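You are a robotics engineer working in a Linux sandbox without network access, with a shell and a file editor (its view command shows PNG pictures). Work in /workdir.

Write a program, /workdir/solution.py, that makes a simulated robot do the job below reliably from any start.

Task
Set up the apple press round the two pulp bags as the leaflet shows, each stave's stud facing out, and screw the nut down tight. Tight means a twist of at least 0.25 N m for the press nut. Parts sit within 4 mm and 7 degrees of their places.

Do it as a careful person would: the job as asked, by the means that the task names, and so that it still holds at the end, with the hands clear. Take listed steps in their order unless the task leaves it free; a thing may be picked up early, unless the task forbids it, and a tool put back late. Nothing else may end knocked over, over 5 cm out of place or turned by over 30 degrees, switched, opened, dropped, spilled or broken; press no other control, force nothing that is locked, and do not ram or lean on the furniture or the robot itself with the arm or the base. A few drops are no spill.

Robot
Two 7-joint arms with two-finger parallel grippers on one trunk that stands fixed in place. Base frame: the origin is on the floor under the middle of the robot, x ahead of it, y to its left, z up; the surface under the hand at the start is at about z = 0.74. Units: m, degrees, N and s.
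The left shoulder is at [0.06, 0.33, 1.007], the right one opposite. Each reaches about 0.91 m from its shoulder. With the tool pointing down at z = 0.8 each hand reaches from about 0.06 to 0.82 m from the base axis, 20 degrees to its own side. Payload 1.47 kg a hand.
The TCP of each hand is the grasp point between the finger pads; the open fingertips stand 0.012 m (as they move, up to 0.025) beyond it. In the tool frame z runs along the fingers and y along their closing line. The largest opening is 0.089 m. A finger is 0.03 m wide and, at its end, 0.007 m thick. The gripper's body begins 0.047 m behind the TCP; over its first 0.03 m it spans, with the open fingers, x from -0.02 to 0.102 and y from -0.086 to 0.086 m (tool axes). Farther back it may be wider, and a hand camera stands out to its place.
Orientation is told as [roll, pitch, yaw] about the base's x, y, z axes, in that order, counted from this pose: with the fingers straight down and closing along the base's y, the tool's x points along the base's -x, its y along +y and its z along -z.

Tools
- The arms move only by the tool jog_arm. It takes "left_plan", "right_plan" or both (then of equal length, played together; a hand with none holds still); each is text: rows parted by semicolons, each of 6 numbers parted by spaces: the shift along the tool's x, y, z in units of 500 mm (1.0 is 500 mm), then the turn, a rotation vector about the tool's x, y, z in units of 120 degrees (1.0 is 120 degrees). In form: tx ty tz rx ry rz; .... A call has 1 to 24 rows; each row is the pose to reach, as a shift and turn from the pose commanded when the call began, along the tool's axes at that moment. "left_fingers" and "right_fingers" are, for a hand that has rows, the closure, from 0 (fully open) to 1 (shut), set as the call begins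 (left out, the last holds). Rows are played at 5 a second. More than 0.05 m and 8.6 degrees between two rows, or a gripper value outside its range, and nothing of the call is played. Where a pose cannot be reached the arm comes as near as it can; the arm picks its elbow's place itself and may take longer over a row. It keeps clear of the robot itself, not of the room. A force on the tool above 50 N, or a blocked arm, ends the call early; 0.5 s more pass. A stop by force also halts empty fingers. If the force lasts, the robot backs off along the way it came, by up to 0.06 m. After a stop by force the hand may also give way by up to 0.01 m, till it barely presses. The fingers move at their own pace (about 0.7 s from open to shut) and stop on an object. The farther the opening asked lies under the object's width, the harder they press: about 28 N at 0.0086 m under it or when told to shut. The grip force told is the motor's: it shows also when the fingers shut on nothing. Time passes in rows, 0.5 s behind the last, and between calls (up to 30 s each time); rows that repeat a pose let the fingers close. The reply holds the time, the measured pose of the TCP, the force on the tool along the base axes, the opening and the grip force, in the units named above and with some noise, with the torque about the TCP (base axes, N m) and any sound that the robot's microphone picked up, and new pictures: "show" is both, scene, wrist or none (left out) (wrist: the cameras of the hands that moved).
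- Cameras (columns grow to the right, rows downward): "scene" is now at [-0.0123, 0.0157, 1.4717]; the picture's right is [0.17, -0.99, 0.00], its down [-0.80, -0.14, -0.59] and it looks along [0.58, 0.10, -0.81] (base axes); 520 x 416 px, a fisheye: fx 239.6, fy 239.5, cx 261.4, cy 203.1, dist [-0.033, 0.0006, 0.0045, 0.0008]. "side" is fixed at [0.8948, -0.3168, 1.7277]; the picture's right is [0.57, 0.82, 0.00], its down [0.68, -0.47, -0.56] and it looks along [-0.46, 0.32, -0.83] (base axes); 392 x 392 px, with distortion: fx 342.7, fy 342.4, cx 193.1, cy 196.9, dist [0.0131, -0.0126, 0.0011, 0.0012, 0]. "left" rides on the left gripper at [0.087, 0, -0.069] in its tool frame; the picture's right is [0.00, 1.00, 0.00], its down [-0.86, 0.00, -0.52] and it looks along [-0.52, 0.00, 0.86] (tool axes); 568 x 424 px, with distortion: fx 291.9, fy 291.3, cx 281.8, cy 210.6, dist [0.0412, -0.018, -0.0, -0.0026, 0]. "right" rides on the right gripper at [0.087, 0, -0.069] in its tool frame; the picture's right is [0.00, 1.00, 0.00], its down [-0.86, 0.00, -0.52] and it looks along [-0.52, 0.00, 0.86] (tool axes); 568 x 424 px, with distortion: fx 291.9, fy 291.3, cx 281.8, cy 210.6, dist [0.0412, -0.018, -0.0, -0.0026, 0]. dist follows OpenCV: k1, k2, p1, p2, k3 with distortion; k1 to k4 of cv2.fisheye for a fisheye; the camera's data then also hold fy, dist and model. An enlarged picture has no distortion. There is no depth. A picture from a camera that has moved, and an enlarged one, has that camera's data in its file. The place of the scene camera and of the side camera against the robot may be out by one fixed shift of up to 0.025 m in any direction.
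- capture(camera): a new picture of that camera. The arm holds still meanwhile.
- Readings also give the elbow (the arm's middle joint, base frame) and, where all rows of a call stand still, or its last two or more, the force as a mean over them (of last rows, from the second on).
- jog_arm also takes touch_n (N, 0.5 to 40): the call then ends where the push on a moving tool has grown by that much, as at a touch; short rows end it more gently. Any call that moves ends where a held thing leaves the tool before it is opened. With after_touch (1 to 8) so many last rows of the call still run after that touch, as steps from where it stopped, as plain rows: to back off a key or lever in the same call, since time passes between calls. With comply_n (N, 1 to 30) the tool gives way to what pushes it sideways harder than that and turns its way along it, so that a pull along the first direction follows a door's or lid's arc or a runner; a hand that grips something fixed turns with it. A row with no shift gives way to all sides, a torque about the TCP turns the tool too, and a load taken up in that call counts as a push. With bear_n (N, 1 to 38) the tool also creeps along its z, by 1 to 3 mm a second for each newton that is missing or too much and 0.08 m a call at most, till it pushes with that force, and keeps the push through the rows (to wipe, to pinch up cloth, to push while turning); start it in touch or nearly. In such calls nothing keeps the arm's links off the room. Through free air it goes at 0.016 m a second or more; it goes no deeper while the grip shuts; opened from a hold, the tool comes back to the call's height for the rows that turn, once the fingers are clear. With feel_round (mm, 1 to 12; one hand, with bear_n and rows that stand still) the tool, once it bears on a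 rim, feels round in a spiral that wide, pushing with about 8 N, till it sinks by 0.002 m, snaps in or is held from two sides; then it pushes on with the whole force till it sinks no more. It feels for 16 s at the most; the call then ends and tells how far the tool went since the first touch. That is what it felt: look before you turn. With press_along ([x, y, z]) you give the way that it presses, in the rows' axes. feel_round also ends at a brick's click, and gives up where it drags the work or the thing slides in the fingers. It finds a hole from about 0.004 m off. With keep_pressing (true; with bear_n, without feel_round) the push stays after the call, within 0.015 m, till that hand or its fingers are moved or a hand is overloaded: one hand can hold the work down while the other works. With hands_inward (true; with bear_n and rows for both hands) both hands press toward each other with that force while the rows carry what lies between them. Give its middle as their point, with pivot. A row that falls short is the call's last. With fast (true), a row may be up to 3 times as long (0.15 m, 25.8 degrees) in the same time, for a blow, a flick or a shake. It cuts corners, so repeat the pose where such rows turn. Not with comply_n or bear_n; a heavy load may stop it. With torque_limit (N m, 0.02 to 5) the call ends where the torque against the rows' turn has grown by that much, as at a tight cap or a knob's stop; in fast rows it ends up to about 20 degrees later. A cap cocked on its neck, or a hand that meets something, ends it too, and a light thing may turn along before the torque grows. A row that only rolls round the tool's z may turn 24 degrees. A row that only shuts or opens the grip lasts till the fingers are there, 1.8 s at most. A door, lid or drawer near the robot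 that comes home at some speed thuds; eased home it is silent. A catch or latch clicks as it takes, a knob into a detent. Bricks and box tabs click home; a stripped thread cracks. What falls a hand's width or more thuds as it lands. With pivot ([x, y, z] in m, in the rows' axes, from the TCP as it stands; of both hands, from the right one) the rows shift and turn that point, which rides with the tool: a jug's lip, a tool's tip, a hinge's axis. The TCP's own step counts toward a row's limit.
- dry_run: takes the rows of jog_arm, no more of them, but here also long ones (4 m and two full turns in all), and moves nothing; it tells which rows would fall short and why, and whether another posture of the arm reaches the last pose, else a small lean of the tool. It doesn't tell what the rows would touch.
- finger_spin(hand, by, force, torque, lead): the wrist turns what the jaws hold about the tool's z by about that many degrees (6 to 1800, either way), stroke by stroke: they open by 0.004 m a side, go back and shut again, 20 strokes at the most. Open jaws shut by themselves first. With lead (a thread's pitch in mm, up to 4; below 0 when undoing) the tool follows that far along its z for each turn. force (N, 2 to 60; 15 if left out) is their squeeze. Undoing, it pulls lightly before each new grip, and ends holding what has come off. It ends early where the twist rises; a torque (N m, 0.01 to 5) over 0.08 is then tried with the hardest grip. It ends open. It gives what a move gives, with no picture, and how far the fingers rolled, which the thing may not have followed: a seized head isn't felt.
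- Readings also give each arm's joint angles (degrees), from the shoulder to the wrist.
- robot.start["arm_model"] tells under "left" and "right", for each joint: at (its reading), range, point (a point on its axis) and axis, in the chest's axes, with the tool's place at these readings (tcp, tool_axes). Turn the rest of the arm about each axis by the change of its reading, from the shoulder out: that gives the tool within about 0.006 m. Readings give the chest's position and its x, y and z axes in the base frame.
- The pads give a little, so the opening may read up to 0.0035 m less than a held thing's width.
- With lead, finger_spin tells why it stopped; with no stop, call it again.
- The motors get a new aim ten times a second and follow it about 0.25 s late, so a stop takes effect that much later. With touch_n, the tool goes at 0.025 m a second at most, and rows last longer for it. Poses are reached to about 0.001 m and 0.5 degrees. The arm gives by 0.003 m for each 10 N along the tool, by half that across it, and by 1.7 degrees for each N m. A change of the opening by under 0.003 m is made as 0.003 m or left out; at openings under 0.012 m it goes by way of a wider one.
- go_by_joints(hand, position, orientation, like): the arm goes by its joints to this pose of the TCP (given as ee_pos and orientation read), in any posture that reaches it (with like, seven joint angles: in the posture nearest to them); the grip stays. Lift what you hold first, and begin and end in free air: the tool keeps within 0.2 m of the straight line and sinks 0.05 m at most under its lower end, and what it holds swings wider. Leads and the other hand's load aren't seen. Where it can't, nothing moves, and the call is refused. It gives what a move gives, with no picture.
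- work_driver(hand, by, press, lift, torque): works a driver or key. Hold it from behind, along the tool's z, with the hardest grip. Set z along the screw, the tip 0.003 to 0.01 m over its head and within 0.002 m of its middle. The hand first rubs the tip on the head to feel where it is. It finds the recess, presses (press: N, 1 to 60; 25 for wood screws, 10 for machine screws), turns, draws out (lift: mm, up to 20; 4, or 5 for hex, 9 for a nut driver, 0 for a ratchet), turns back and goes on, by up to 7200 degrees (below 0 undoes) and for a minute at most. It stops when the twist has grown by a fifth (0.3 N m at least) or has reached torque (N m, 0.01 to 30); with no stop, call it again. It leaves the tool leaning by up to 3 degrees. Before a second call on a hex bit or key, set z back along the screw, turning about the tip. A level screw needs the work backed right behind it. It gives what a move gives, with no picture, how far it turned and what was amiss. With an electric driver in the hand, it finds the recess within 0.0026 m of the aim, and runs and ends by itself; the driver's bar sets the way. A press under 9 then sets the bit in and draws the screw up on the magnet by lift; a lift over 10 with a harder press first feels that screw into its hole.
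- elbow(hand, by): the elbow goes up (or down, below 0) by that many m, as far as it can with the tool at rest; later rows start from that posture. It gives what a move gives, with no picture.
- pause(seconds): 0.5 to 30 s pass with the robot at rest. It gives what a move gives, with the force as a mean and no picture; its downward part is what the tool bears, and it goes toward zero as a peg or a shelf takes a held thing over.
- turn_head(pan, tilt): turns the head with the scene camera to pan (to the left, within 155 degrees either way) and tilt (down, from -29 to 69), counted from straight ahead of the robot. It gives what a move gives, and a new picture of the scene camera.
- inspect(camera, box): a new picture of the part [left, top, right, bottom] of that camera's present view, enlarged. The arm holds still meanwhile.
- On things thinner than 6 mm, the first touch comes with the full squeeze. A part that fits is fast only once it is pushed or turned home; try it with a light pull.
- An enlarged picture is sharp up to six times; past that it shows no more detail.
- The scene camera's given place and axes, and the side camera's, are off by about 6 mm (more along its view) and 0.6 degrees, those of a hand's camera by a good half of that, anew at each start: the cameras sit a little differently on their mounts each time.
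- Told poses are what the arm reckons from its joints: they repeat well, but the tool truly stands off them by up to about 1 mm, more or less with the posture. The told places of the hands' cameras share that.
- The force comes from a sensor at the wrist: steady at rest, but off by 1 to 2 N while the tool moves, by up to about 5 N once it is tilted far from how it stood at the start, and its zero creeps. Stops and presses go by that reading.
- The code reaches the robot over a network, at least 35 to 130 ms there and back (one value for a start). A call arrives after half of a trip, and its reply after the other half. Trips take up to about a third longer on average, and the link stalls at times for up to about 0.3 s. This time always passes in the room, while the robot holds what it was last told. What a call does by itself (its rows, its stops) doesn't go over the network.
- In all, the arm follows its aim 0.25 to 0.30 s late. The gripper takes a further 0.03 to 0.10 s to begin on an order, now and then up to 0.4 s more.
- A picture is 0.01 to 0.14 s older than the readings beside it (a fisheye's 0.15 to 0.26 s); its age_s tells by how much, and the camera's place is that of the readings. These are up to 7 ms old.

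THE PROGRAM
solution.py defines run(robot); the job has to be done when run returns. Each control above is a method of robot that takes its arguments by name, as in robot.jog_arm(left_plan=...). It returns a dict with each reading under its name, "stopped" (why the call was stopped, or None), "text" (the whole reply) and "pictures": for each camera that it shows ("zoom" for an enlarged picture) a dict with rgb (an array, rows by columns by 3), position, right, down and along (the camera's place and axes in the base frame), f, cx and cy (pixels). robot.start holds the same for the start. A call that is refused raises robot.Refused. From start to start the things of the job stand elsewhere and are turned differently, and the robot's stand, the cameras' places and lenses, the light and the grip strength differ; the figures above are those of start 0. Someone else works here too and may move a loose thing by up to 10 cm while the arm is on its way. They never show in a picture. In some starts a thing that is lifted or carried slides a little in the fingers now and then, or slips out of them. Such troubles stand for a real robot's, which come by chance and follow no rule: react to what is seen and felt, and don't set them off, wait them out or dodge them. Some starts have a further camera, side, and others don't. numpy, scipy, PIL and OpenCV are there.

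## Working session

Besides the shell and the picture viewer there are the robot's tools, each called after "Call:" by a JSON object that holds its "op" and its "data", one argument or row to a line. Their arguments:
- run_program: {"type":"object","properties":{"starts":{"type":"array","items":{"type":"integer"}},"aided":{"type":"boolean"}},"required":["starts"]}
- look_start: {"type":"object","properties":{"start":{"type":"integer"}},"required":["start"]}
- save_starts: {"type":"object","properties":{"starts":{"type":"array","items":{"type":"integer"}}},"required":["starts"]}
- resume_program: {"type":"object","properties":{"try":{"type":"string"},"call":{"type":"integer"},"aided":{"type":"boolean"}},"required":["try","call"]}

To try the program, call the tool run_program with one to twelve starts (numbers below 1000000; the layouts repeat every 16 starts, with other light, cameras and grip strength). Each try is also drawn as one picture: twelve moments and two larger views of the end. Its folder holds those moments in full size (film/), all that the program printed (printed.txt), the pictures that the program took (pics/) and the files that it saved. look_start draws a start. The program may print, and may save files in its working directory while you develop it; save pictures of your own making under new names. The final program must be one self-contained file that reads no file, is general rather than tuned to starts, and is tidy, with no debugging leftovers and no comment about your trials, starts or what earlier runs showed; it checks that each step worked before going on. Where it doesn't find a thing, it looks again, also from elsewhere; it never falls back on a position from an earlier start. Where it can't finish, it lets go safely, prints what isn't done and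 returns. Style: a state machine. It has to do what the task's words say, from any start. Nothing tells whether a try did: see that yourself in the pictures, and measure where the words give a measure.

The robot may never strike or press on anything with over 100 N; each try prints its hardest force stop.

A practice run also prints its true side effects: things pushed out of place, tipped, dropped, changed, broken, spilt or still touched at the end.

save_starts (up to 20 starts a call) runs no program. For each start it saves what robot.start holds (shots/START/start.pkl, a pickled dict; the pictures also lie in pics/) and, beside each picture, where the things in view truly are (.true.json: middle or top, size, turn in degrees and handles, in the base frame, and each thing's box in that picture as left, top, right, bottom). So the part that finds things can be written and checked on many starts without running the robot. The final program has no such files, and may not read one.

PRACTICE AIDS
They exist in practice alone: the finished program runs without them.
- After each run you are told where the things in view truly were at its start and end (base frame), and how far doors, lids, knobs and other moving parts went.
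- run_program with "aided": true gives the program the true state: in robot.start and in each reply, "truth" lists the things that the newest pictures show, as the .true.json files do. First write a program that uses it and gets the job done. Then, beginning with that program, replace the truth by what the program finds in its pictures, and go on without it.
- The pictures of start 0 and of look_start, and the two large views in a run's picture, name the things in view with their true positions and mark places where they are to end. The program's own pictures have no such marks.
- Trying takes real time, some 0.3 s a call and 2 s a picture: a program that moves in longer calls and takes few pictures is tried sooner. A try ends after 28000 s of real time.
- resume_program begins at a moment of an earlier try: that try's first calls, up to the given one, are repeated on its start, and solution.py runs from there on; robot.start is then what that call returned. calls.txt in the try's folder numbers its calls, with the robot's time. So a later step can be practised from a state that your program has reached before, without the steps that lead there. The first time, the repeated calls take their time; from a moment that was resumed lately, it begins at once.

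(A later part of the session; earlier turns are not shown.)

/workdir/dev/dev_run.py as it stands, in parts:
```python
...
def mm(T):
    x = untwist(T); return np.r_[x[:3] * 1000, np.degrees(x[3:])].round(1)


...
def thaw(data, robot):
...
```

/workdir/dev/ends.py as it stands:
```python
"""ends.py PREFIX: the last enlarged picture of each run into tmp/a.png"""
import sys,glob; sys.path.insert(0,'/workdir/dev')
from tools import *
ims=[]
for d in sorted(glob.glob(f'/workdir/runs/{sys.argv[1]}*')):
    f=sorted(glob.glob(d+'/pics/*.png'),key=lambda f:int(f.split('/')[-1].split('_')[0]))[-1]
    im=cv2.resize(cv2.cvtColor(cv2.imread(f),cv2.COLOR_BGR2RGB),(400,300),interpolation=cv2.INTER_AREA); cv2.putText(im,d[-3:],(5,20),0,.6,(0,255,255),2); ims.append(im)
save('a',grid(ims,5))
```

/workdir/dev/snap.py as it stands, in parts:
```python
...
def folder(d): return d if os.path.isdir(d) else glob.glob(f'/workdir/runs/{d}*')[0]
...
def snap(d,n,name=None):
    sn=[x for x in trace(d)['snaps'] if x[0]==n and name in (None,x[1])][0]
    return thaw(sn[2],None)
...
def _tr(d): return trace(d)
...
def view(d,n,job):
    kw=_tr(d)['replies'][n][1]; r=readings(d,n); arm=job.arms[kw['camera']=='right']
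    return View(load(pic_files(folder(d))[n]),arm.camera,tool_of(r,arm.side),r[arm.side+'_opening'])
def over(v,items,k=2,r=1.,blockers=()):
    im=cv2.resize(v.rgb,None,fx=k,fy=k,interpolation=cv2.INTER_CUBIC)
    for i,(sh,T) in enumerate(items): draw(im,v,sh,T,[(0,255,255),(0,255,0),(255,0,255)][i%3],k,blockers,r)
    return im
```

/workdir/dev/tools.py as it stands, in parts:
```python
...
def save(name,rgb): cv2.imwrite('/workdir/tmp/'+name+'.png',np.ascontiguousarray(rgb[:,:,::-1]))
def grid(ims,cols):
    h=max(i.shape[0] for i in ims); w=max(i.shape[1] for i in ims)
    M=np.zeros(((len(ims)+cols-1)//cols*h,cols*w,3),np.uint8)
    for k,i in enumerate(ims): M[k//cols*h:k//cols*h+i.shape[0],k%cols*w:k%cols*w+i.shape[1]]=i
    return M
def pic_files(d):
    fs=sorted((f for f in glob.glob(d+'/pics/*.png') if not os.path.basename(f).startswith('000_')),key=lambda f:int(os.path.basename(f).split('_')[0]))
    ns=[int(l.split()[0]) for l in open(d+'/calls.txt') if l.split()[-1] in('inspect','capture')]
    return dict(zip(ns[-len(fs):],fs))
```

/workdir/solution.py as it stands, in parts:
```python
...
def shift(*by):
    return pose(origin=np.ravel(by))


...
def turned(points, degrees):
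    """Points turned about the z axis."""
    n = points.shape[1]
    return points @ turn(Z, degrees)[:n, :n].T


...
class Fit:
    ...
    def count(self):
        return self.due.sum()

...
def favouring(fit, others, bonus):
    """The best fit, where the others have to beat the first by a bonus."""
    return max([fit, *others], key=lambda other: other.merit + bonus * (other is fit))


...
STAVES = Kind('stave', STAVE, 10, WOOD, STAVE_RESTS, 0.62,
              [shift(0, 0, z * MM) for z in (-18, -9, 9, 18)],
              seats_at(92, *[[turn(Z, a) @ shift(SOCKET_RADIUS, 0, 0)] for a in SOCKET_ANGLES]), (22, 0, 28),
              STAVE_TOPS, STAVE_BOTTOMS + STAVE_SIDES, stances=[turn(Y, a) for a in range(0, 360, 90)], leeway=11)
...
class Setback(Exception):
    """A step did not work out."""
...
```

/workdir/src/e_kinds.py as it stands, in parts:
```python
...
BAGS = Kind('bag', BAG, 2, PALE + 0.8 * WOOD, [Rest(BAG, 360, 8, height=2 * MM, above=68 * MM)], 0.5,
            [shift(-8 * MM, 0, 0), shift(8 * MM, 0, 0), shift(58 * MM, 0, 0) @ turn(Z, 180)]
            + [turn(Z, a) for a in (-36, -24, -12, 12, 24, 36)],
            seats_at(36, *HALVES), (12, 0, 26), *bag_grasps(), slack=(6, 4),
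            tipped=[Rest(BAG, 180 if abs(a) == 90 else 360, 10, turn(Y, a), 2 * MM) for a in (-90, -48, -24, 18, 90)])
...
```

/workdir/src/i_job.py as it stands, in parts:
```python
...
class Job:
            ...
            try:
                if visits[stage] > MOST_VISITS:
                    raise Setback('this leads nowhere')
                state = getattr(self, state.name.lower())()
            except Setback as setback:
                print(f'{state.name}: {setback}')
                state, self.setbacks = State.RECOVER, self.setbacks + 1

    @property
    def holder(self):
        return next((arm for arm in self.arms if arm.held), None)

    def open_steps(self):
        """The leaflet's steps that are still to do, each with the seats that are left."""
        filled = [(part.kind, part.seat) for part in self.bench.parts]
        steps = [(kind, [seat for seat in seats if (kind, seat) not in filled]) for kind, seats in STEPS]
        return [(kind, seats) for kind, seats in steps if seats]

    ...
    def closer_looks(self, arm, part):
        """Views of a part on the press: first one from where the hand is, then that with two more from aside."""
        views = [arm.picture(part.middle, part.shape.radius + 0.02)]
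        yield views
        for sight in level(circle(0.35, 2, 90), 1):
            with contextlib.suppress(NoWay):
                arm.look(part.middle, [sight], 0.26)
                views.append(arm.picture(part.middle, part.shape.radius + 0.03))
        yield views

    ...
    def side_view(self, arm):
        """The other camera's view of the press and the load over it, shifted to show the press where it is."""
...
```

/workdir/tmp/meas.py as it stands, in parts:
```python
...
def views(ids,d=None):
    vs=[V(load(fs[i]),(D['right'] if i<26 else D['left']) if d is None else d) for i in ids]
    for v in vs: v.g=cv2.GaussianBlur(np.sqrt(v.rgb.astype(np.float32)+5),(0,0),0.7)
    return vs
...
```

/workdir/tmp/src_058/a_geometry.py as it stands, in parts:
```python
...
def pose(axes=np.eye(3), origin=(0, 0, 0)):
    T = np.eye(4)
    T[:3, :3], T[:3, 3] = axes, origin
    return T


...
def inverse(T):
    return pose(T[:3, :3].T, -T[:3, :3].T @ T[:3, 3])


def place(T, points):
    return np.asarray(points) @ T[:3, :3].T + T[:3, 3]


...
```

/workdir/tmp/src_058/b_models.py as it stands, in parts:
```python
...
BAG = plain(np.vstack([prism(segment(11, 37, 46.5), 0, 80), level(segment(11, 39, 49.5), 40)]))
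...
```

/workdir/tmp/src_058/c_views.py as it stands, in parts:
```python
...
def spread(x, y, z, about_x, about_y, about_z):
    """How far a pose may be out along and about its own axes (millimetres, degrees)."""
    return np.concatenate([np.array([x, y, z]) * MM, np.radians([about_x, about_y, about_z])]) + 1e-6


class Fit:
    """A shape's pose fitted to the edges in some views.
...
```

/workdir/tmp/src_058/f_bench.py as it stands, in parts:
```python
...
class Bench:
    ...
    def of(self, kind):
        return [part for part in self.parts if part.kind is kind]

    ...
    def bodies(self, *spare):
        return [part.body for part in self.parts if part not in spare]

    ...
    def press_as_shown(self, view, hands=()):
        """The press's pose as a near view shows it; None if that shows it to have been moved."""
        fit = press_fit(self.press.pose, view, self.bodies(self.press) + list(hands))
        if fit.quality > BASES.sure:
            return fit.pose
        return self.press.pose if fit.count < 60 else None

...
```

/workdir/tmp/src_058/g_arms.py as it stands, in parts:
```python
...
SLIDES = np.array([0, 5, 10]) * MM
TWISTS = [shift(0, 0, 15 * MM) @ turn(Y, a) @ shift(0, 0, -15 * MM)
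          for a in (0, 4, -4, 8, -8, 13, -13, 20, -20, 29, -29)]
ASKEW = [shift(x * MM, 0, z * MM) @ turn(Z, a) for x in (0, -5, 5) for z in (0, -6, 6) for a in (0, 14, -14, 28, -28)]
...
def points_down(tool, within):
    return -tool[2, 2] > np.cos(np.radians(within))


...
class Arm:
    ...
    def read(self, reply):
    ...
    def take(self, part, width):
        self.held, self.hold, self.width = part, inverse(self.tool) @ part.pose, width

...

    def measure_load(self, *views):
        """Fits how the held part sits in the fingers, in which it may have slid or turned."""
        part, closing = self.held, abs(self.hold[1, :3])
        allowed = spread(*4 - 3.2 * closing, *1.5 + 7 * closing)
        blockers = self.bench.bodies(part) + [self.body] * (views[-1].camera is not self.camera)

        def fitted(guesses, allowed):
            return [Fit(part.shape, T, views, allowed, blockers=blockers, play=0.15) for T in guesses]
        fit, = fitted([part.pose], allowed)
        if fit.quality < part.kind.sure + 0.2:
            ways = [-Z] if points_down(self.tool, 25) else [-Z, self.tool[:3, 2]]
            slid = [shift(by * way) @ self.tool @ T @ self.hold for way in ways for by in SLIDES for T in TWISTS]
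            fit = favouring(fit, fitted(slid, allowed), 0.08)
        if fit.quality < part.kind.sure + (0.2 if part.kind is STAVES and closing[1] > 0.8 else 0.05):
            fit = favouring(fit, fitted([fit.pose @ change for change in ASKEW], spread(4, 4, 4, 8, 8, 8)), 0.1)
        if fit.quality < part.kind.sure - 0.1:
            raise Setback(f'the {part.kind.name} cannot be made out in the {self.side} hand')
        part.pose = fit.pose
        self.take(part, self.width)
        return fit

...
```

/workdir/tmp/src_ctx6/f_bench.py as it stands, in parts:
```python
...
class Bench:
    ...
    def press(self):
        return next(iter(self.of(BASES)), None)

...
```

```bash
cd /workdir; for s in 705 721 703 707; do echo "== $s"; grep -v -E "CHOOSE|CARRY|ease|PICK|stop |VERIFY|FIND|CALIB|press press" runs/061_start$s/log.txt | cut -c1-150 | tail -n +3; done; cat > tmp/v.py <<'E'
exec(open('/workdir/dev/snap.py').read())
d='061_start705'; tr=_tr(d)
n=[x[0] for x in tr['snaps'] if x[1]=='seat'][-1]; job=snap(d,n,'seat'); part=job.holder.held
pics=sorted(k for k in pic_files(folder(d)) if k<=n)[-2:]
ims=[over(view(d,k,job),[(BAG,part.pose)],1) for k in pics]
last=sorted(pic_files(folder(d)))[-1]; j2=snap(d,last,'choose')
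ims.append(over(view(d,last,j2),[(BAG,p.pose) for p in j2.bench.of(BAGS)],1))
save('a',grid(ims,3))
E
python3 tmp/v.py
```

```text
== 705
[45 t=68 cpu=48] LOOK Pick l bag at [412 180 783] tip [30 30 80] z [ 0.17  0.01 -0.98] opening 0.05 way 2
   refit bag True q 0.59 c 0.993 n 53.0 [-0.4 -0.5 -0.1  0.   0.  -0.3]
   grip 37.2 [0.4 0.  0.7] [-0.1  0.4  0.3]
[51 t=109 cpu=49] LINE_UP Placing l bag at [413 180 903] tip [505 -70 856] z [ 0.17 -0.   -0.99] opening 0.048 seat 0
   load bag  q 0.591 c 0.0 n 53.0 [ 0.2  1.3 -0.2  1.1  0.5 -0.6]
   load bag  q 0.675 c 0.0 n 86.0 [ 0.1  0.7  0.3 -0.7  0.  -0.3]
[56 t=121 cpu=50] SEAT 
   feel True [ 1.6 -0.2 -7.9  0.1 -0.   0. ] [ 0.3   0.   -1.4  -0.02  0.09 -0.01]
   seated bag True q 0.711 c 0.0 n 53.0 [ 0.7  2.5  1.3  2.9 -0.2 -0.6]
[62 t=132 cpu=51] LOOK Pick r bag at [413  96 783] tip [30 28 80] z [-0.17 -0.   -0.98] opening 0.05 way 2
   refit bag True q 0.572 c 0.922 n 87.0 [ 0.1 -0.  -0.3 -0.   0.1  0.1]
   grip 37.2 [ 0.1 -0.3 -0.2] [-0.1  0.3  0.2]
[70 t=151 cpu=52] LINE_UP Placing r bag at [414  96 903] tip [ 563 -130  856] z [-0.17  0.   -0.98] opening 0.048 seat 1
   load bag  q 0.625 c 0.0 n 104.0 [-0.1 -2.3 -0.2 -2.1  0.1  0.2]
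   load bag  q 0.664 c 0.0 n 70.0 [-4.4  2.8  3.8  0.4  1.2  0.6]
[76 t=162 cpu=54] SEAT 
   feel True [ -1.6  -0.2 -11.4  -0.2   0.1  -0.1] [-0.1   0.2  -2.3   0.03 -0.17 -0.01]
   seated bag True q 0.599 c 0.0 n 82.0 [ 2.1  2.8  1.5  1.   1.4 -1.8]
END 81 171.4 54.245
== 721
[45 t=67 cpu=46] LOOK Pick l bag at [411 180 785] tip [30 30 80] z [ 0.17  0.01 -0.98] opening 0.05 way 2
   refit bag True q 0.676 c 0.949 n 53.0 [ 0.4 -1.9 -0.   0.1  0.  -0. ]
   grip 37.2 [-0.4  0.3  0. ] [-0.6 -0.1 -0.1]
[51 t=108 cpu=46] LINE_UP Placing l bag at [414 181 905] tip [504 -70 855] z [ 0.18 -0.   -0.98] opening 0.048 seat 0
   load bag  q 0.692 c 0.0 n 53.0 [ 0.3  5.1 -2.   3.9  0.6 -1. ]
   load bag  q 0.65 c 0.0 n 87.0 [ 0.5 -3.   1.3 -4.5 -0.8 -0.1]
[56 t=118 cpu=47] SEAT 
   feel True [ 1.4  0.1 -8.9 -0.2 -0.2 -0. ] [ 0.2   0.7  -1.6  -0.11 -0.01 -0.02]
   seated bag True q 0.732 c 0.0 n 53.0 [ 0.2  2.9  0.9  2.7 -0.5 -0.2]
[62 t=128 cpu=49] LOOK Pick l bag at [413  96 784] tip [ 30 -30  80] z [ 0.17  0.   -0.98] opening 0.05 way 2
   refit bag True q 0.655 c 0.977 n 53.0 [ 0.3  1.3 -0.3 -0.   0.  -0.1]
   grip 37.2 [-0.4  1.4  0.5] [-0.5 -0.3  0. ]
[69 t=143 cpu=49] LINE_UP Placing l bag at [415  96 904] tip [ 504 -129  855] z [ 0.17 -0.   -0.99] opening 0.046 seat 1
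   load bag  q 0.622 c 0.0 n 53.0 [ 0.1 -4.5 -0.6 -4.2  0.4  0.8]
   load bag  q 0.573 c 0.0 n 85.0 [ 3.2 -1.6  8.   1.4  2.5 17.1]
   SETBACK the bag has slid too far in the fingers
[75 t=154 cpu=51] RECOVER 
[77 t=160 cpu=52] SET_DOWN 
   feel True [ 13.8   4.  -78.7   0.1   0.1  -0.4] [-0.2   0.    0.3   0.   -0.02 -0.01]
[84 t=198 cpu=75] SURVEY 
   refit bag False q 0.456 c 0.913 n 225.0 [ -3.    3.9  -0.4   0.    0.1 -17.2]
   found press:1 leafl:1 rack:2 bag:2 tray:1 bridg:1 hoop:1 washe:1 nut:1 half :2 stave:10 
[91 t=205 cpu=83] LOOK Pick r bag at [707  17 781] tip [ 30 -30  80] z [ 0.12  0.12 -0.98] opening 0.05 way 2
   refit bag True q 0.676 c 0.974 n 53.0 [ 1.5  1.5 -0.1 -0.   0.   0.3]
   grip 37.2 [-0.2  0.2  0.3] [-0.2  0.5  0.6]
[98 t=226 cpu=83] LINE_UP Placing r bag at [708  17 901] tip [ 504 -131  856] z [ 0.17  0.   -0.99] opening 0.048 seat 1
   load bag  q 0.592 c 0.0 n 53.0 [ 0.7 -0.4  0.5 -1.3  1.5  1.9]
   load bag  q 0.632 c 0.0 n 50.0 [-0.  -3.4 -0.6 -2.  -0.3  0. ]
[104 t=239 cpu=85] SEAT 
   feel True [ 2.   0.1 -8.3 -0.1  0.3 -0.1] [-0.1  -0.2  -1.2   0.01  0.06 -0.01]
   seated bag True q 0.689 c 0.0 n 53.0 [ 1.3 -2.7  0.9 -2.3  0.7  1.8]
END 109 247.2 84.979
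== 703
[45 t=66 cpu=39] LOOK Pick l bag at [473 215 783] tip [30 30 80] z [ 0.17 -0.01 -0.98] opening 0.05 way 2
   refit bag True q 0.614 c 0.979 n 53.0 [-0.3 -1.   0.2  0.   0.   0.4]
   grip 37.2 [-0.7 -1.7  2.9] [0.8 0.4 0.3]
[51 t=107 cpu=40] LINE_UP Placing l bag at [473 214 903] tip [555 -20 856] z [ 0.18 -0.01 -0.98] opening 0.048 seat 0
   load bag  q 0.651 c 0.0 n 53.0 [ 0.3  1.8 -0.7  1.5  0.8 -0.7]
   load bag  q 0.636 c 0.0 n 87.0 [ 0.2  0.3  1.6 -1.  -1.4 -0.3]
[56 t=118 cpu=41] SEAT 
   feel True [ 1.7  0.2 -9.5 -0.1 -0.   0.1] [-0.1   0.   -1.4   0.01  0.04  0.  ]
   seated bag True q 0.678 c 0.0 n 53.0 [ 0.3 -0.5  0.9  1.1  0.   0.1]
[62 t=129 cpu=42] LOOK Pick l bag at [465 131 783] tip [ 30 -30  80] z [ 0.17 -0.02 -0.98] opening 0.05 way 2
   refit bag True q 0.625 c 0.992 n 53.0 [ 0.8  1.3  0.2 -0.  -0.   0. ]
   grip 37.2 [-0.2 -1.1  0.4] [ 1.1  0.5 -0.2]
[69 t=145 cpu=43] LINE_UP Placing l bag at [466 131 903] tip [556 -80 856] z [ 0.17 -0.   -0.99] opening 0.048 seat 1
   load bag  q 0.554 c 0.0 n 53.0 [ 0.1  4.9 -1.1  2.9  0.4  1.1]
   load bag  q 0.631 c 0.0 n 104.0 [-0.2 -3.6  0.6 -2.   0.3  0.1]
[75 t=157 cpu=44] SEAT 
   feel True [ 2.3  0.1 -8.7  0.   0.2  0.1] [-0.1  -0.2  -1.3  -0.01  0.03 -0.02]
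   seated bag True q 0.702 c 0.0 n 53.0 [ 0.3  0.5  1.1 -1.1  0.1  1.7]
END 80 165.9 44.38
== 707
   found press:1 leafl:1 rack:2 bag:2 tray:1 bridg:1 hoop:1 washe:1 nut:1 half :2 stave:10 
[46 t=66 cpu=74] LOOK Pick l bag at [350 176 783] tip [ 30 -28  80] z [-0.17  0.04 -0.98] opening 0.05 way 2
   refit bag True q 0.581 c 0.927 n 89.0 [-0.6 -0.4  0.4  0.   0.  -0.6]
   grip 37.3 [ 0.4 -0.9  0.6] [ 0.2 -0.1  0.1]
[52 t=108 cpu=74] LINE_UP Placing l bag at [351 175 903] tip [513 -70 856] z [-0.17 -0.   -0.98] opening 0.048 seat 0
   load bag  q 0.651 c 0.0 n 100.0 [-0.   3.   0.1  2.   0.7 -0.4]
   load bag  q 0.636 c 0.0 n 73.0 [ 0.3 -1.5  0.3  0.5 -0.4  0.9]
[57 t=118 cpu=76] SEAT 
   feel True [-1.  -0.3 -8.6 -0.2  0.   0.1] [ 0.1   0.4  -2.3  -0.07 -0.05  0.  ]
   seated bag True q 0.596 c 0.0 n 89.0 [-0.9 -1.2 -0.7  0.1  0.6  0.3]
[63 t=129 cpu=78] LOOK Pick r bag at [332  94 783] tip [30 28 80] z [-0.17  0.04 -0.98] opening 0.05 way 2
   refit bag True q 0.535 c 0.966 n 90.0 [ 0.1  0.3  0.   0.   0.1 -0.2]
   grip 37.3 [0.2 0.7 0.7] [ 0.4  0.1 -0.4]
[71 t=149 cpu=79] LINE_UP Placing r bag at [332  94 902] tip [ 513 -131  857] z [-0.17 -0.   -0.98] opening 0.048 seat 1
   load bag  q 0.642 c 0.0 n 101.0 [ 0.2 -1.4  0.3 -1.7  0.6 -0.3]
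   load bag  q 0.703 c 0.0 n 71.0 [ 0.1  0.   1.8 -0.5 -0.6 -1. ]
[77 t=160 cpu=80] SEAT 
   feel True [-1.6 -0.4 -9.7 -0.4 -0.3 -0.1] [ 0.1   0.   -1.7   0.01 -0.05  0.01]
   seated bag True q 0.591 c 0.0 n 96.0 [ 0.1  1.1 -0.2  0.4  0.9  0.8]
END 82 168.1 80.198
```

View /workdir/tmp/a.png

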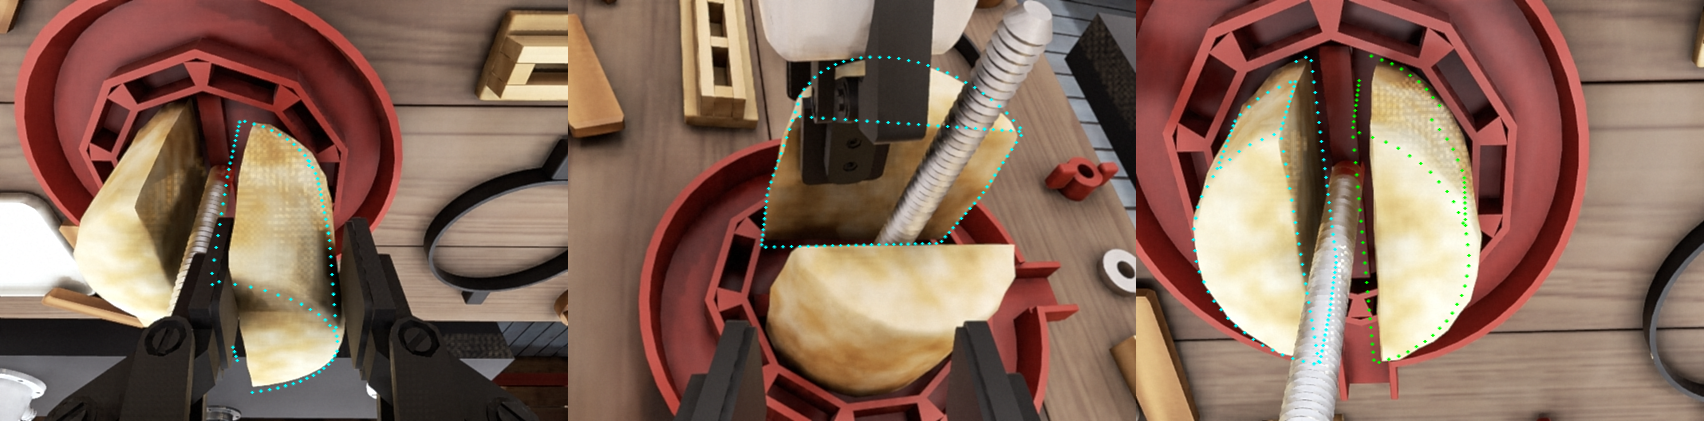

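```bash
cd /workdir && cat > tmp/v2.py <<'E'
exec(open('/workdir/dev/snap.py').read())
# true end errors (world x,y in mm) of the bag at seat 0 / seat 1
TRUE={'060_start721':[(0,-1),(1,-1)],'060_start719':[(0,0),(1,-1)],'060_start713':[(0,-1),(-2,-1)],'060_start711':[(-1,0),(0,-1)],
      '061_start721':[(-1,-1),(0,-2)],'061_start703':[(0,-1),(1,0)],'061_start707':[(0,-1),(0,0)],'061_start705':[(0,-1),(-2,-4)]}
for d,errs in TRUE.items():
    S=_tr(d)['snaps']; files=pic_files(folder(d))
    for i,x in enumerate(S):
        if x[1]!='line_up': continue
        n1=S[i+1][0]; ks=sorted(k for k in files if x[0]<k<=n1)
        job=thaw(x[2],None); after=thaw(S[i+1][2],None); arm=after.holder; part=arm.held; used=part.pose
        seat=job.plan.seat; ok=S[i+2][1]=='verify'
        top,side=[view(d,k,after) for k in ks[-2:]]
        if (shown:=after.bench.press_as_shown(side,[arm.body])) is not None: side.tool=after.bench.press.pose@inverse(shown)@side.tool
        arm.hold=job.holder.hold; part.pose=arm.tool@arm.hold
        truth=place(used,BAG.middle)[:2]*1000+errs[seat] if ok else np.full(2,np.nan)
        e=lambda T:(truth-place(T,BAG.middle)[:2]*1000).round(1)
        e0=e(part.pose); arm.measure_load(top); T1=part.pose
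        closing=abs(arm.hold[1,:3]); bl=after.bench.bodies(part)+[arm.body]
        f=Fit(BAG,T1,[top,side],spread(*4-3.2*closing,*1.5+7*closing),blockers=bl,play=0.15)
        print(d[2:],seat,'over' if arm.tool[0,2]>0 else '    ','pick',e0,'top',e(T1),'both',e(f.pose),'q %.2f'%f.quality,mm(inverse(arm.tool@job.holder.hold)@f.pose))
E
python3 tmp/v2.py
```

```text
   press press base  q 0.938 c 0.0 n 437.0 [ 0.5 -1.1  0.1  0.  -0.   0. ]
   load bag  q 0.629 c 0.0 n 53.0 [ 0.1  3.7 -2.3  4.1  0.5 -1. ]
0_start721 0 over pick [nan nan] top [nan nan] both [nan nan] q 0.61 [ 0.3  1.7 -0.9 -0.5 -0.1 -1.1]
   press press base  q 0.897 c 0.0 n 470.0 [-0.5 -0.5  0.4 -0.   0.  -0. ]
   load bag  q 0.627 c 0.0 n 53.0 [ 0.2  1.7 -0.7  1.2  0.4 -0.5]
0_start721 0 over pick [-1.1 -0.8] top [-1.  -1.2] both [ 0. -1.] q 0.55 [-0.1  1.7  1.3  0.6  0.5 -0.3]
   press press base  q 0.897 c 0.0 n 304.0 [ 0.3 -0.5  0.3 -0.  -0.  -0. ]
   load bag  q 0.633 c 0.0 n 104.0 [ 0.4 -2.9 -1.  -2.   0.8 -0.5]
0_start721 1      pick [-0.1 -1.2] top [ 1.3 -0.4] both [ 1.4 -0.5] q 0.60 [ 0.3  0.2  0.8  1.2  0.6 -1.8]
   press press base  q 0.959 c 0.0 n 461.0 [-0.1 -0.1  0.2  0.   0.   0. ]
   load bag  q 0.641 c 0.0 n 53.0 [ 0.2  0.9  0.1  0.3  1.1 -0.5]
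0_start719 0 over pick [-1.4  0.5] top [-0.9 -0.5] both [ 0. -0.] q 0.63 [ 0.3  2.4  1.3  1.   0.3 -0.5]
   press press base  q 0.929 c 0.0 n 492.0 [-0.4 -0.2 -0.  -0.  -0.   0.1]
   load bag  q 0.633 c 0.0 n 53.0 [ 0.2 -0.4  0.8 -0.8  1.1  0.5]
0_start719 1 over pick [ 0.4 -1.9] top [ 0.1 -0.9] both [ 1.  -0.9] q 0.56 [ 0.3 -1.1  2.  -0.3  1.1  0.5]
   press press base  q 0.843 c 0.0 n 464.0 [ 0.4 -0.4 -0.1  0.  -0.  -0. ]
   load bag  q 0.691 c 0.0 n 101.0 [-0.2  2.6 -0.4  1.5  0.2 -0.6]
0_start713 0      pick [-0.2 -1.4] top [ 0.9 -1.3] both [-0.  -0.9] q 0.65 [-0.2  0.1  1.2  0.1 -0.4  0.4]
   press press base  q 0.865 c 0.0 n 456.0 [ 0.3 -0.2  0.  -0.  -0.   0.1]
   load bag  q 0.588 c 0.0 n 53.0 [ 0.1 -0.7  0.3 -0.5  0.5 -0.5]
0_start713 1 over pick [-2.6 -1.7] top [-2.  -1.2] both [-1.5 -1.1] q 0.44 [ 0.  -2.2  1.2 -1.6  0.8 -0.2]
   press press base  q 0.932 c 0.0 n 470.0 [ 0.3 -0.1  0.   0.   0.  -0. ]
   load bag  q 0.654 c 0.0 n 103.0 [-0.   3.4 -0.7  1.7  0.6 -0.2]
0_start711 0      pick [-1.6 -0.2] top [-0.  -0.4] both [-1. -0.] q 0.66 [ 0.3  0.5  1.4  0.2 -0.6  0.5]
   press press base  q 0.899 c 0.0 n 309.0 [ 0.2  0.2 -0.1 -0.  -0.   0. ]
   load bag  q 0.648 c 0.0 n 108.0 [ 0.2 -2.   0.1 -2.   0.6 -0.2]
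0_start711 1      pick [-0.4 -1.3] top [ 0.1 -0.6] both [ 0.2 -0.8] q 0.61 [ 0.3  1.   2.   1.4  0.4 -1.2]
   press press base  q 0.943 c 0.0 n 434.0 [ 0.5 -0.8  0.1  0.  -0.  -0.1]
   load bag  q 0.681 c 0.0 n 53.0 [ 0.1  4.6 -1.6  3.5  0.5 -0.7]
1_start721 0 over pick [-3.  -0.8] top [-1.2 -1.2] both [-0.8 -0.5] q 0.63 [ 0.1  2.5  0.  -0.5 -0.5 -1.1]
   press press base  q 0.935 c 0.0 n 455.0 [ 0.5 -0.8  0.   0.  -0.   0.1]
   load bag  q 0.621 c 0.0 n 53.0 [ 0.  -4.3 -0.7 -4.4  0.1  0.8]
1_start721 1 over pick [nan nan] top [nan nan] both [nan nan] q 0.41 [ 0.1 -0.4  0.3 -0.4  0.5  0.7]
   press press base  q 0.918 c 0.0 n 375.0 [-0.6  0.4 -0.1  0.   0.  -0.1]
   load bag  q 0.585 c 0.0 n 53.0 [ 0.2 -1.4  0.4 -1.9  1.7  1.9]
1_start721 1 over pick [-1.6 -2.6] top [-1.8 -1.6] both [ 0.2 -2.1] q 0.65 [ 0.2 -2.8 -0.8 -1.3  0.5  0.3]
   press press base  q 0.93 c 0.0 n 441.0 [-0.5 -0.5  0.2  0.  -0.   0. ]
   load bag  q 0.64 c 0.0 n 53.0 [ 0.2  0.9 -0.3  0.9  1.  -0.3]
1_start703 0 over pick [-0.8 -1. ] top [-0.7 -1.9] both [-0. -1.] q 0.63 [ 0.4  1.1  1.5 -0.1 -0.5 -0.6]
   press press base  q 0.945 c 0.0 n 493.0 [-0.5 -0.5  0.  -0.   0.   0. ]
   load bag  q 0.613 c 0.0 n 53.0 [ 0.  -0.5  1.3 -1.8  0.9  2.6]
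1_start703 1 over pick [-0.5 -0.5] top [-2.2  0. ] both [0.9 0.4] q 0.63 [ 0.1 -3.7  1.5 -2.4  1.2  1.1]
   press press base  q 0.858 c 0.0 n 467.0 [ 0.3  0.2 -0.1  0.  -0.   0. ]
   load bag  q 0.65 c 0.0 n 96.0 [ 0.2  1.2  0.6 -0.3  0.8  0. ]
1_start707 0      pick [-0.1 -0.8] top [ 1.4 -1.6] both [ 0.2 -1.3] q 0.62 [ 0.2 -0.1  1.5 -0.2  0.4  0.5]
   press press base  q 0.899 c 0.0 n 325.0 [-0.6 -0.   0.   0.   0.  -0.1]
   load bag  q 0.632 c 0.0 n 105.0 [0.2 0.6 0.7 0.5 0.5 0. ]
1_start707 1      pick [-0.1 -0.4] top [-0.4  0.2] both [-0.  -0.1] q 0.70 [ 0.3  0.5  3.1 -0.   0.  -1. ]
   press press base  q 0.945 c 0.0 n 483.0 [ 0.  -0.  -0.1 -0.  -0.   0.1]
   load bag  q 0.589 c 0.0 n 53.0 [ 0.1  0.7  0.6  0.8  0.6 -0.4]
1_start705 0 over pick [-0.9 -0.3] top [-1.  -0.8] both [ 0. -1.] q 0.68 [ 0.3  1.3  0.9  0.1  0.6 -0.7]
   press press base  q 0.894 c 0.0 n 312.0 [ 0.   0.   0.1  0.  -0.  -0.1]
   load bag  q 0.625 c 0.0 n 104.0 [-0.1 -2.2 -0.4 -2.1  0.   0.2]
1_start705 1      pick [ 0.2 -0.6] top [ 0.8 -0.5] both [ 0.2 -0.8] q 0.50 [-0.3  0.8 -1.1  0.8  0.2 -0.7]
```

```bash
cd /workdir && python3 - <<'E'
p='src/g_arms.py'
s=open(p).read()
a=s.index('    def measure_load(self, *views):'); b=s.index('    @property\n    def is_home')
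new='''    def load_fits(self, views, guesses, allowed=None):
        """Fits of the held part. Unless told otherwise, they let it move only as it can between the pads."""
        closing = abs(self.hold[1, :3])
        allowed = spread(*4 - 3.2 * closing, *1.5 + 7 * closing) if allowed is None else allowed
        blockers = self.bench.bodies(self.held) + [self.body] * (views[-1].camera is not self.camera)
        return [Fit(self.held.shape, T, views, allowed, blockers=blockers, play=0.15) for T in guesses]

    def measure_load(self, *views):
        """Fits how the held part sits in the fingers, in which it may have slid or turned."""
        part = self.held
        fit, = self.load_fits(views, [part.pose])
        if fit.quality < part.kind.sure + 0.2:
            ways = [-Z] if points_down(self.tool, 25) else [-Z, self.tool[:3, 2]]
            slid = [shift(by * way) @ self.tool @ T @ self.hold for way in ways for by in SLIDES for T in TWISTS]
            fit = favouring(fit, self.load_fits(views, slid), 0.08)
        if fit.quality < part.kind.sure + (0.2 if part.kind is STAVES and abs(self.hold[1, 1]) > 0.8 else 0.05):
            askew = [fit.pose @ change for change in ASKEW]
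            fit = favouring(fit, self.load_fits(views, askew, spread(4, 4, 4, 8, 8, 8)), 0.1)
        if fit.quality < part.kind.sure - 0.1:
            raise Setback(f'the {part.kind.name} cannot be made out in the {self.side} hand')
        part.pose = fit.pose
        self.take(part, self.width)
        return fit

    def refine_load(self, *views):
        """Corrects a measured hold by a little, if the views show the part well."""
        fit, = self.load_fits(views, [self.held.pose])
        if fit.quality > self.held.kind.sure - 0.1:
            self.held.pose = fit.pose
            self.take(self.held, self.width)

'''
open(p,'w').write(s[:a]+new+s[b:])
p='src/i_job.py'
s=open(p).read()
old='''            with contextlib.suppress(NoWay):
                arm.measure_load(view, self.side_view(arm))
'''
assert s.count(old)==1
open(p,'w').write(s.replace(old,old.replace('measure_load','refine_load')))
E
python3 dev/build.py final && awk 'length>120{print FILENAME": "FNR}' solution.py; diff tmp/solution_058.py solution.py; cp solution.py tmp/solution_062.py
cat > tmp/v3.py <<'E'
exec(open('/workdir/dev/snap.py').read())
for d in ('061_start705',):
    S=_tr(d)['snaps']; files=pic_files(folder(d))
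    for i,x in enumerate(S):
        if x[1]!='line_up': continue
        ks=sorted(k for k in files if x[0]<k<=S[i+1][0])
        job=thaw(x[2],None); after=thaw(S[i+1][2],None); arm=after.holder; part=arm.held
        top,side=[view(d,k,after) for k in ks[-2:]]
        arm.hold=job.holder.hold; part.pose=arm.tool@arm.hold
        arm.measure_load(top); arm.refine_load(top,side); print(mm(inverse(job.holder.hold)@arm.hold))
E
python3 tmp/v3.py
```

```text
2551 lines
852,854c852,858
<     """From the top, as a bag is set in; and by top and bottom, for a bag that has tipped over."""
<     setting = joined(*[grasps((30, side * aside, 56), X, -Z, 38, -side * lean, cost=(aside - 24) / 10)
<                        for side in (1, -1) for aside in (24, 26) for lean in (10, 22)])
---
>     """From the top, as a bag is set in; and by top and bottom, for a bag that has tipped over.
> 
>     A camera right over a bag shows its place less well, so the fingers then keep farther from the spindle.
>     """
>     setting = [grasp for side in (1, -1) for aside in (24, 26) for lean in (10, 22)
>                for grasp in grasps((30, side * aside, 56), X, -Z, 38, -side * lean, cost=(aside - 24) / 10)
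>                if aside > 24 or side * grasp.pose[1, 0] > 0]
1692a1697,1703
>     def load_fits(self, views, guesses, allowed=None):
>         """Fits of the held part. Unless told otherwise, they let it move only as it can between the pads."""
>         closing = abs(self.hold[1, :3])
>         allowed = spread(*4 - 3.2 * closing, *1.5 + 7 * closing) if allowed is None else allowed
>         blockers = self.bench.bodies(self.held) + [self.body] * (views[-1].camera is not self.camera)
>         return [Fit(self.held.shape, T, views, allowed, blockers=blockers, play=0.15) for T in guesses]
> 
1695,1701c1706,1707
<         part, closing = self.held, abs(self.hold[1, :3])
<         allowed = spread(*4 - 3.2 * closing, *1.5 + 7 * closing)
<         blockers = self.bench.bodies(part) + [self.body] * (views[-1].camera is not self.camera)
< 
<         def fitted(guesses, allowed):
<             return [Fit(part.shape, T, views, allowed, blockers=blockers, play=0.15) for T in guesses]
<         fit, = fitted([part.pose], allowed)
---
>         part = self.held
>         fit, = self.load_fits(views, [part.pose])
1705,1707c1711,1714
<             fit = favouring(fit, fitted(slid, allowed), 0.08)
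<         if fit.quality < part.kind.sure + (0.2 if part.kind is STAVES and closing[1] > 0.8 else 0.05):
<             fit = favouring(fit, fitted([fit.pose @ change for change in ASKEW], spread(4, 4, 4, 8, 8, 8)), 0.1)
---
>             fit = favouring(fit, self.load_fits(views, slid), 0.08)
>         if fit.quality < part.kind.sure + (0.2 if part.kind is STAVES and abs(self.hold[1, 1]) > 0.8 else 0.05):
>             askew = [fit.pose @ change for change in ASKEW]
>             fit = favouring(fit, self.load_fits(views, askew, spread(4, 4, 4, 8, 8, 8)), 0.1)
1713a1721,1727
>     def refine_load(self, *views):
>         """Corrects a measured hold by a little, if the views show the part well."""
>         fit, = self.load_fits(views, [self.held.pose])
>         if fit.quality > self.held.kind.sure - 0.1:
>             self.held.pose = fit.pose
>             self.take(self.held, self.width)
> 
2351a2366,2368
>         if kind is BAGS:
>             with contextlib.suppress(NoWay):
>                 arm.refine_load(view, self.side_view(arm))
   load bag  q 0.589 c 0.0 n 53.0 [ 0.1  0.7  0.6  0.8  0.6 -0.4]
[ 0.3  1.3  0.8  0.   0.6 -0.7]
   load bag  q 0.625 c 0.0 n 104.0 [-0.1 -2.2 -0.4 -2.1  0.   0.2]
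[-0.4  0.8 -1.6  0.6 -0.  -0.7]
```

Call:
{"op": "run_program", "data": {
  "starts": [735,737],
  "aided": false
}}

```text
start 735: the program ran to its end; ended at 1291 s after 612 calls; force stops 0; side effects: none; picture: runs/062_start735/film.png
truly, at the start (base frame, m): pulp bag middle [0.472, 0.213, 0.784], turned 85.0 degrees; half plate middle [0.508, 0.382, 0.761], turned 12.0 degrees; pulp bag middle [0.465, 0.132, 0.784], turned -95.0 degrees; half plate middle [0.456, -0.541, 0.761], turned -144.0 degrees; stave middle [0.367, 0.16, 0.749], turned -162.0 degrees; stave middle [0.631, 0.342, 0.746], turned -125.0 degrees; stave middle [0.412, 0.337, 0.746], turned 148.0 degrees; stave middle [0.34, 0.103, 0.745], turned 58.0 degrees; stave middle [0.715, -0.138, 0.746], turned -12.0 degrees; stave middle [0.425, -0.187, 0.746], turned 155.0 degrees; stave middle [0.54, -0.478, 0.746], turned -39.0 degrees; stave middle [0.544, -0.4, 0.748], turned 106.0 degrees; stave middle [0.689, -0.413, 0.748], turned 16.0 degrees; stave middle [0.595, -0.367, 0.796], turned -20.0 degrees; press hoop middle [0.442, -0.328, 0.748], turned -24.0 degrees; bridge block middle [0.378, 0.005, 0.752], turned -95.0 degrees
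truly, at the end (base frame, m): pulp bag middle [0.585, -0.02, 0.816], turned 88.0 degrees; half plate middle [0.586, -0.081, 0.877], turned -90.0 degrees; pulp bag middle [0.583, -0.08, 0.816], turned -90.0 degrees; half plate middle [0.585, -0.019, 0.877], turned 90.0 degrees; stave middle [0.623, -0.103, 0.832], turned 36.0 degrees; stave middle [0.547, -0.103, 0.832], turned -36.0 degrees; stave middle [0.647, -0.029, 0.832], turned 108.0 degrees; stave middle [0.523, -0.029, 0.832], turned -108.0 degrees; stave middle [0.523, -0.07, 0.832], turned -72.0 degrees; stave middle [0.546, 0.003, 0.832], turned -144.0 degrees; stave middle [0.584, 0.016, 0.832], turned 180.0 degrees; stave middle [0.585, -0.115, 0.832], turned 0.0 degrees; stave middle [0.647, -0.07, 0.832], turned 72.0 degrees; stave middle [0.624, 0.003, 0.832], turned 144.0 degrees; press hoop middle [0.585, -0.049, 0.87], turned 91.0 degrees; bridge block middle [0.585, -0.051, 0.91], turned -90.0 degrees
PICK: the left hand missed the half plate
The press is set up and the nut is tight.

start 737: the program ran to its end; ended at 1167 s after 567 calls; force stops 0; side effects: none; picture: runs/062_start737/film.png
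truly, at the start (base frame, m): pulp bag middle [0.412, 0.179, 0.784], turned 91.0 degrees; half plate middle [0.463, 0.322, 0.761], turned 53.0 degrees; pulp bag middle [0.413, 0.097, 0.784], turned -89.0 degrees; half plate middle [0.343, -0.463, 0.761], turned 67.0 degrees; stave middle [0.651, 0.045, 0.746], turned 136.0 degrees; stave middle [0.321, 0.063, 0.752], turned -47.0 degrees; stave middle [0.671, 0.148, 0.746], turned -69.0 degrees; stave middle [0.402, 0.034, 0.746], turned 88.0 degrees; stave middle [0.631, 0.307, 0.748], turned 39.0 degrees; stave middle [0.457, -0.481, 0.746], turned 123.0 degrees; stave middle [0.68, -0.289, 0.746], turned -162.0 degrees; stave middle [0.657, -0.462, 0.746], turned -155.0 degrees; stave middle [0.674, -0.382, 0.796], turned 135.0 degrees; stave middle [0.599, -0.524, 0.746], turned 99.0 degrees; press hoop middle [0.435, -0.335, 0.748], turned 0.0 degrees; bridge block middle [0.325, -0.027, 0.752], turned 95.0 degrees
truly, at the end (base frame, m): pulp bag middle [0.536, -0.071, 0.816], turned 89.0 degrees; half plate middle [0.535, -0.132, 0.877], turned -90.0 degrees; pulp bag middle [0.535, -0.131, 0.816], turned -90.0 degrees; half plate middle [0.534, -0.069, 0.877], turned 89.0 degrees; stave middle [0.473, -0.08, 0.832], turned -108.0 degrees; stave middle [0.496, -0.153, 0.832], turned -36.0 degrees; stave middle [0.598, -0.08, 0.832], turned 108.0 degrees; stave middle [0.573, -0.153, 0.832], turned 36.0 degrees; stave middle [0.534, -0.166, 0.832], turned 0.0 degrees; stave middle [0.497, -0.047, 0.832], turned -144.0 degrees; stave middle [0.473, -0.121, 0.832], turned -72.0 degrees; stave middle [0.534, -0.034, 0.832], turned -180.0 degrees; stave middle [0.574, -0.048, 0.832], turned 144.0 degrees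; stave middle [0.597, -0.12, 0.832], turned 73.0 degrees; press hoop middle [0.535, -0.1, 0.87], turned 90.0 degrees; bridge block middle [0.535, -0.101, 0.91], turned 90.0 degrees
PICK: the left hand missed the stave
The press is set up and the nut is tight.
```

```bash
cd /workdir && cp tmp/solution_058.py solution.py && rm -rf tmp/src_062 && mv src tmp/src_062 && cp -r tmp/src_058 src && md5sum solution.py && cmp solution.py runs/059_start723/solution.py && cmp solution.py runs/058_start700/solution.py && python3 -c "import solution; print(callable(solution.run))" && tail -4 solution.py && cat runs/05[89]_*/printed.txt | grep -v "is set up" | sort | uniq -c && python3 dev/ends.py 062
```

```text
c84f65676d3074ff86dafc1cfaac5865  solution.py
True


def run(robot):
    Job(robot).run()
      1 CHOOSE: no washer is in sight
      1 HAND_OVER: the left arm has no clear way
      1 HAND_OVER: the stave has slid in the fingers
      1 LINE_UP: the stave has slid too far in the fingers
      1 LINE_UP: the stave left the left hand
      1 LOOK: the half plate is not where it was
      1 LOOK: the left arm has no clear way
      3 LOOK: the stave is not where it was
      1 LOOK: the washer has less room than it seemed
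      1 PICK: the bag left the left hand
      1 PICK: the fingers met something on their way to the half plate
      1 PICK: the fingers met something on their way to the hoop
      1 PICK: the left hand missed the nut
      2 PICK: the left hand missed the stave
      1 PICK: the left hand missed the washer
      1 PICK: the nut left the left hand
      1 PICK: the stave left the right hand
      1 SEAT: the left arm fell short
```

View /workdir/tmp/a.png

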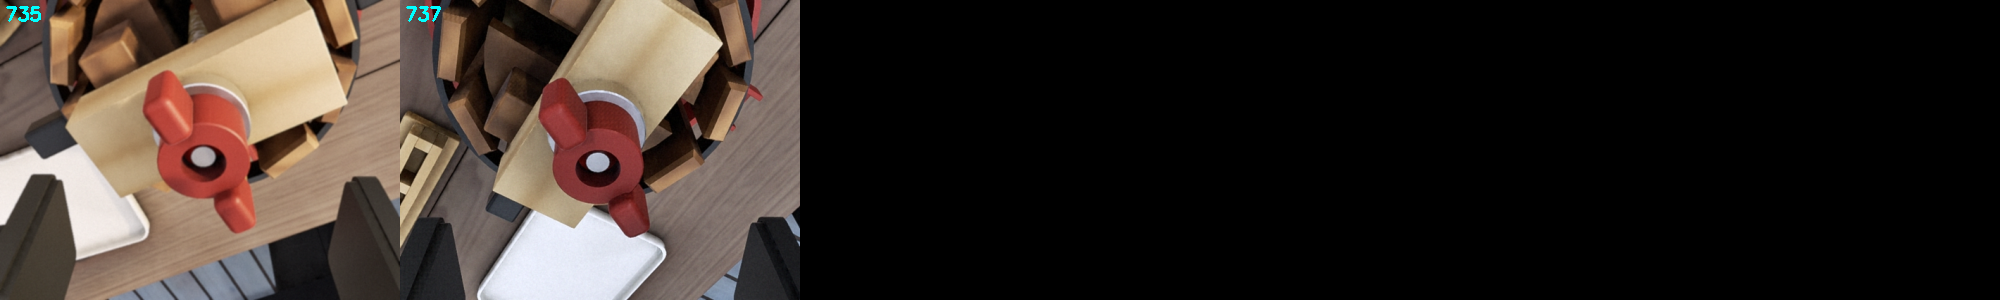

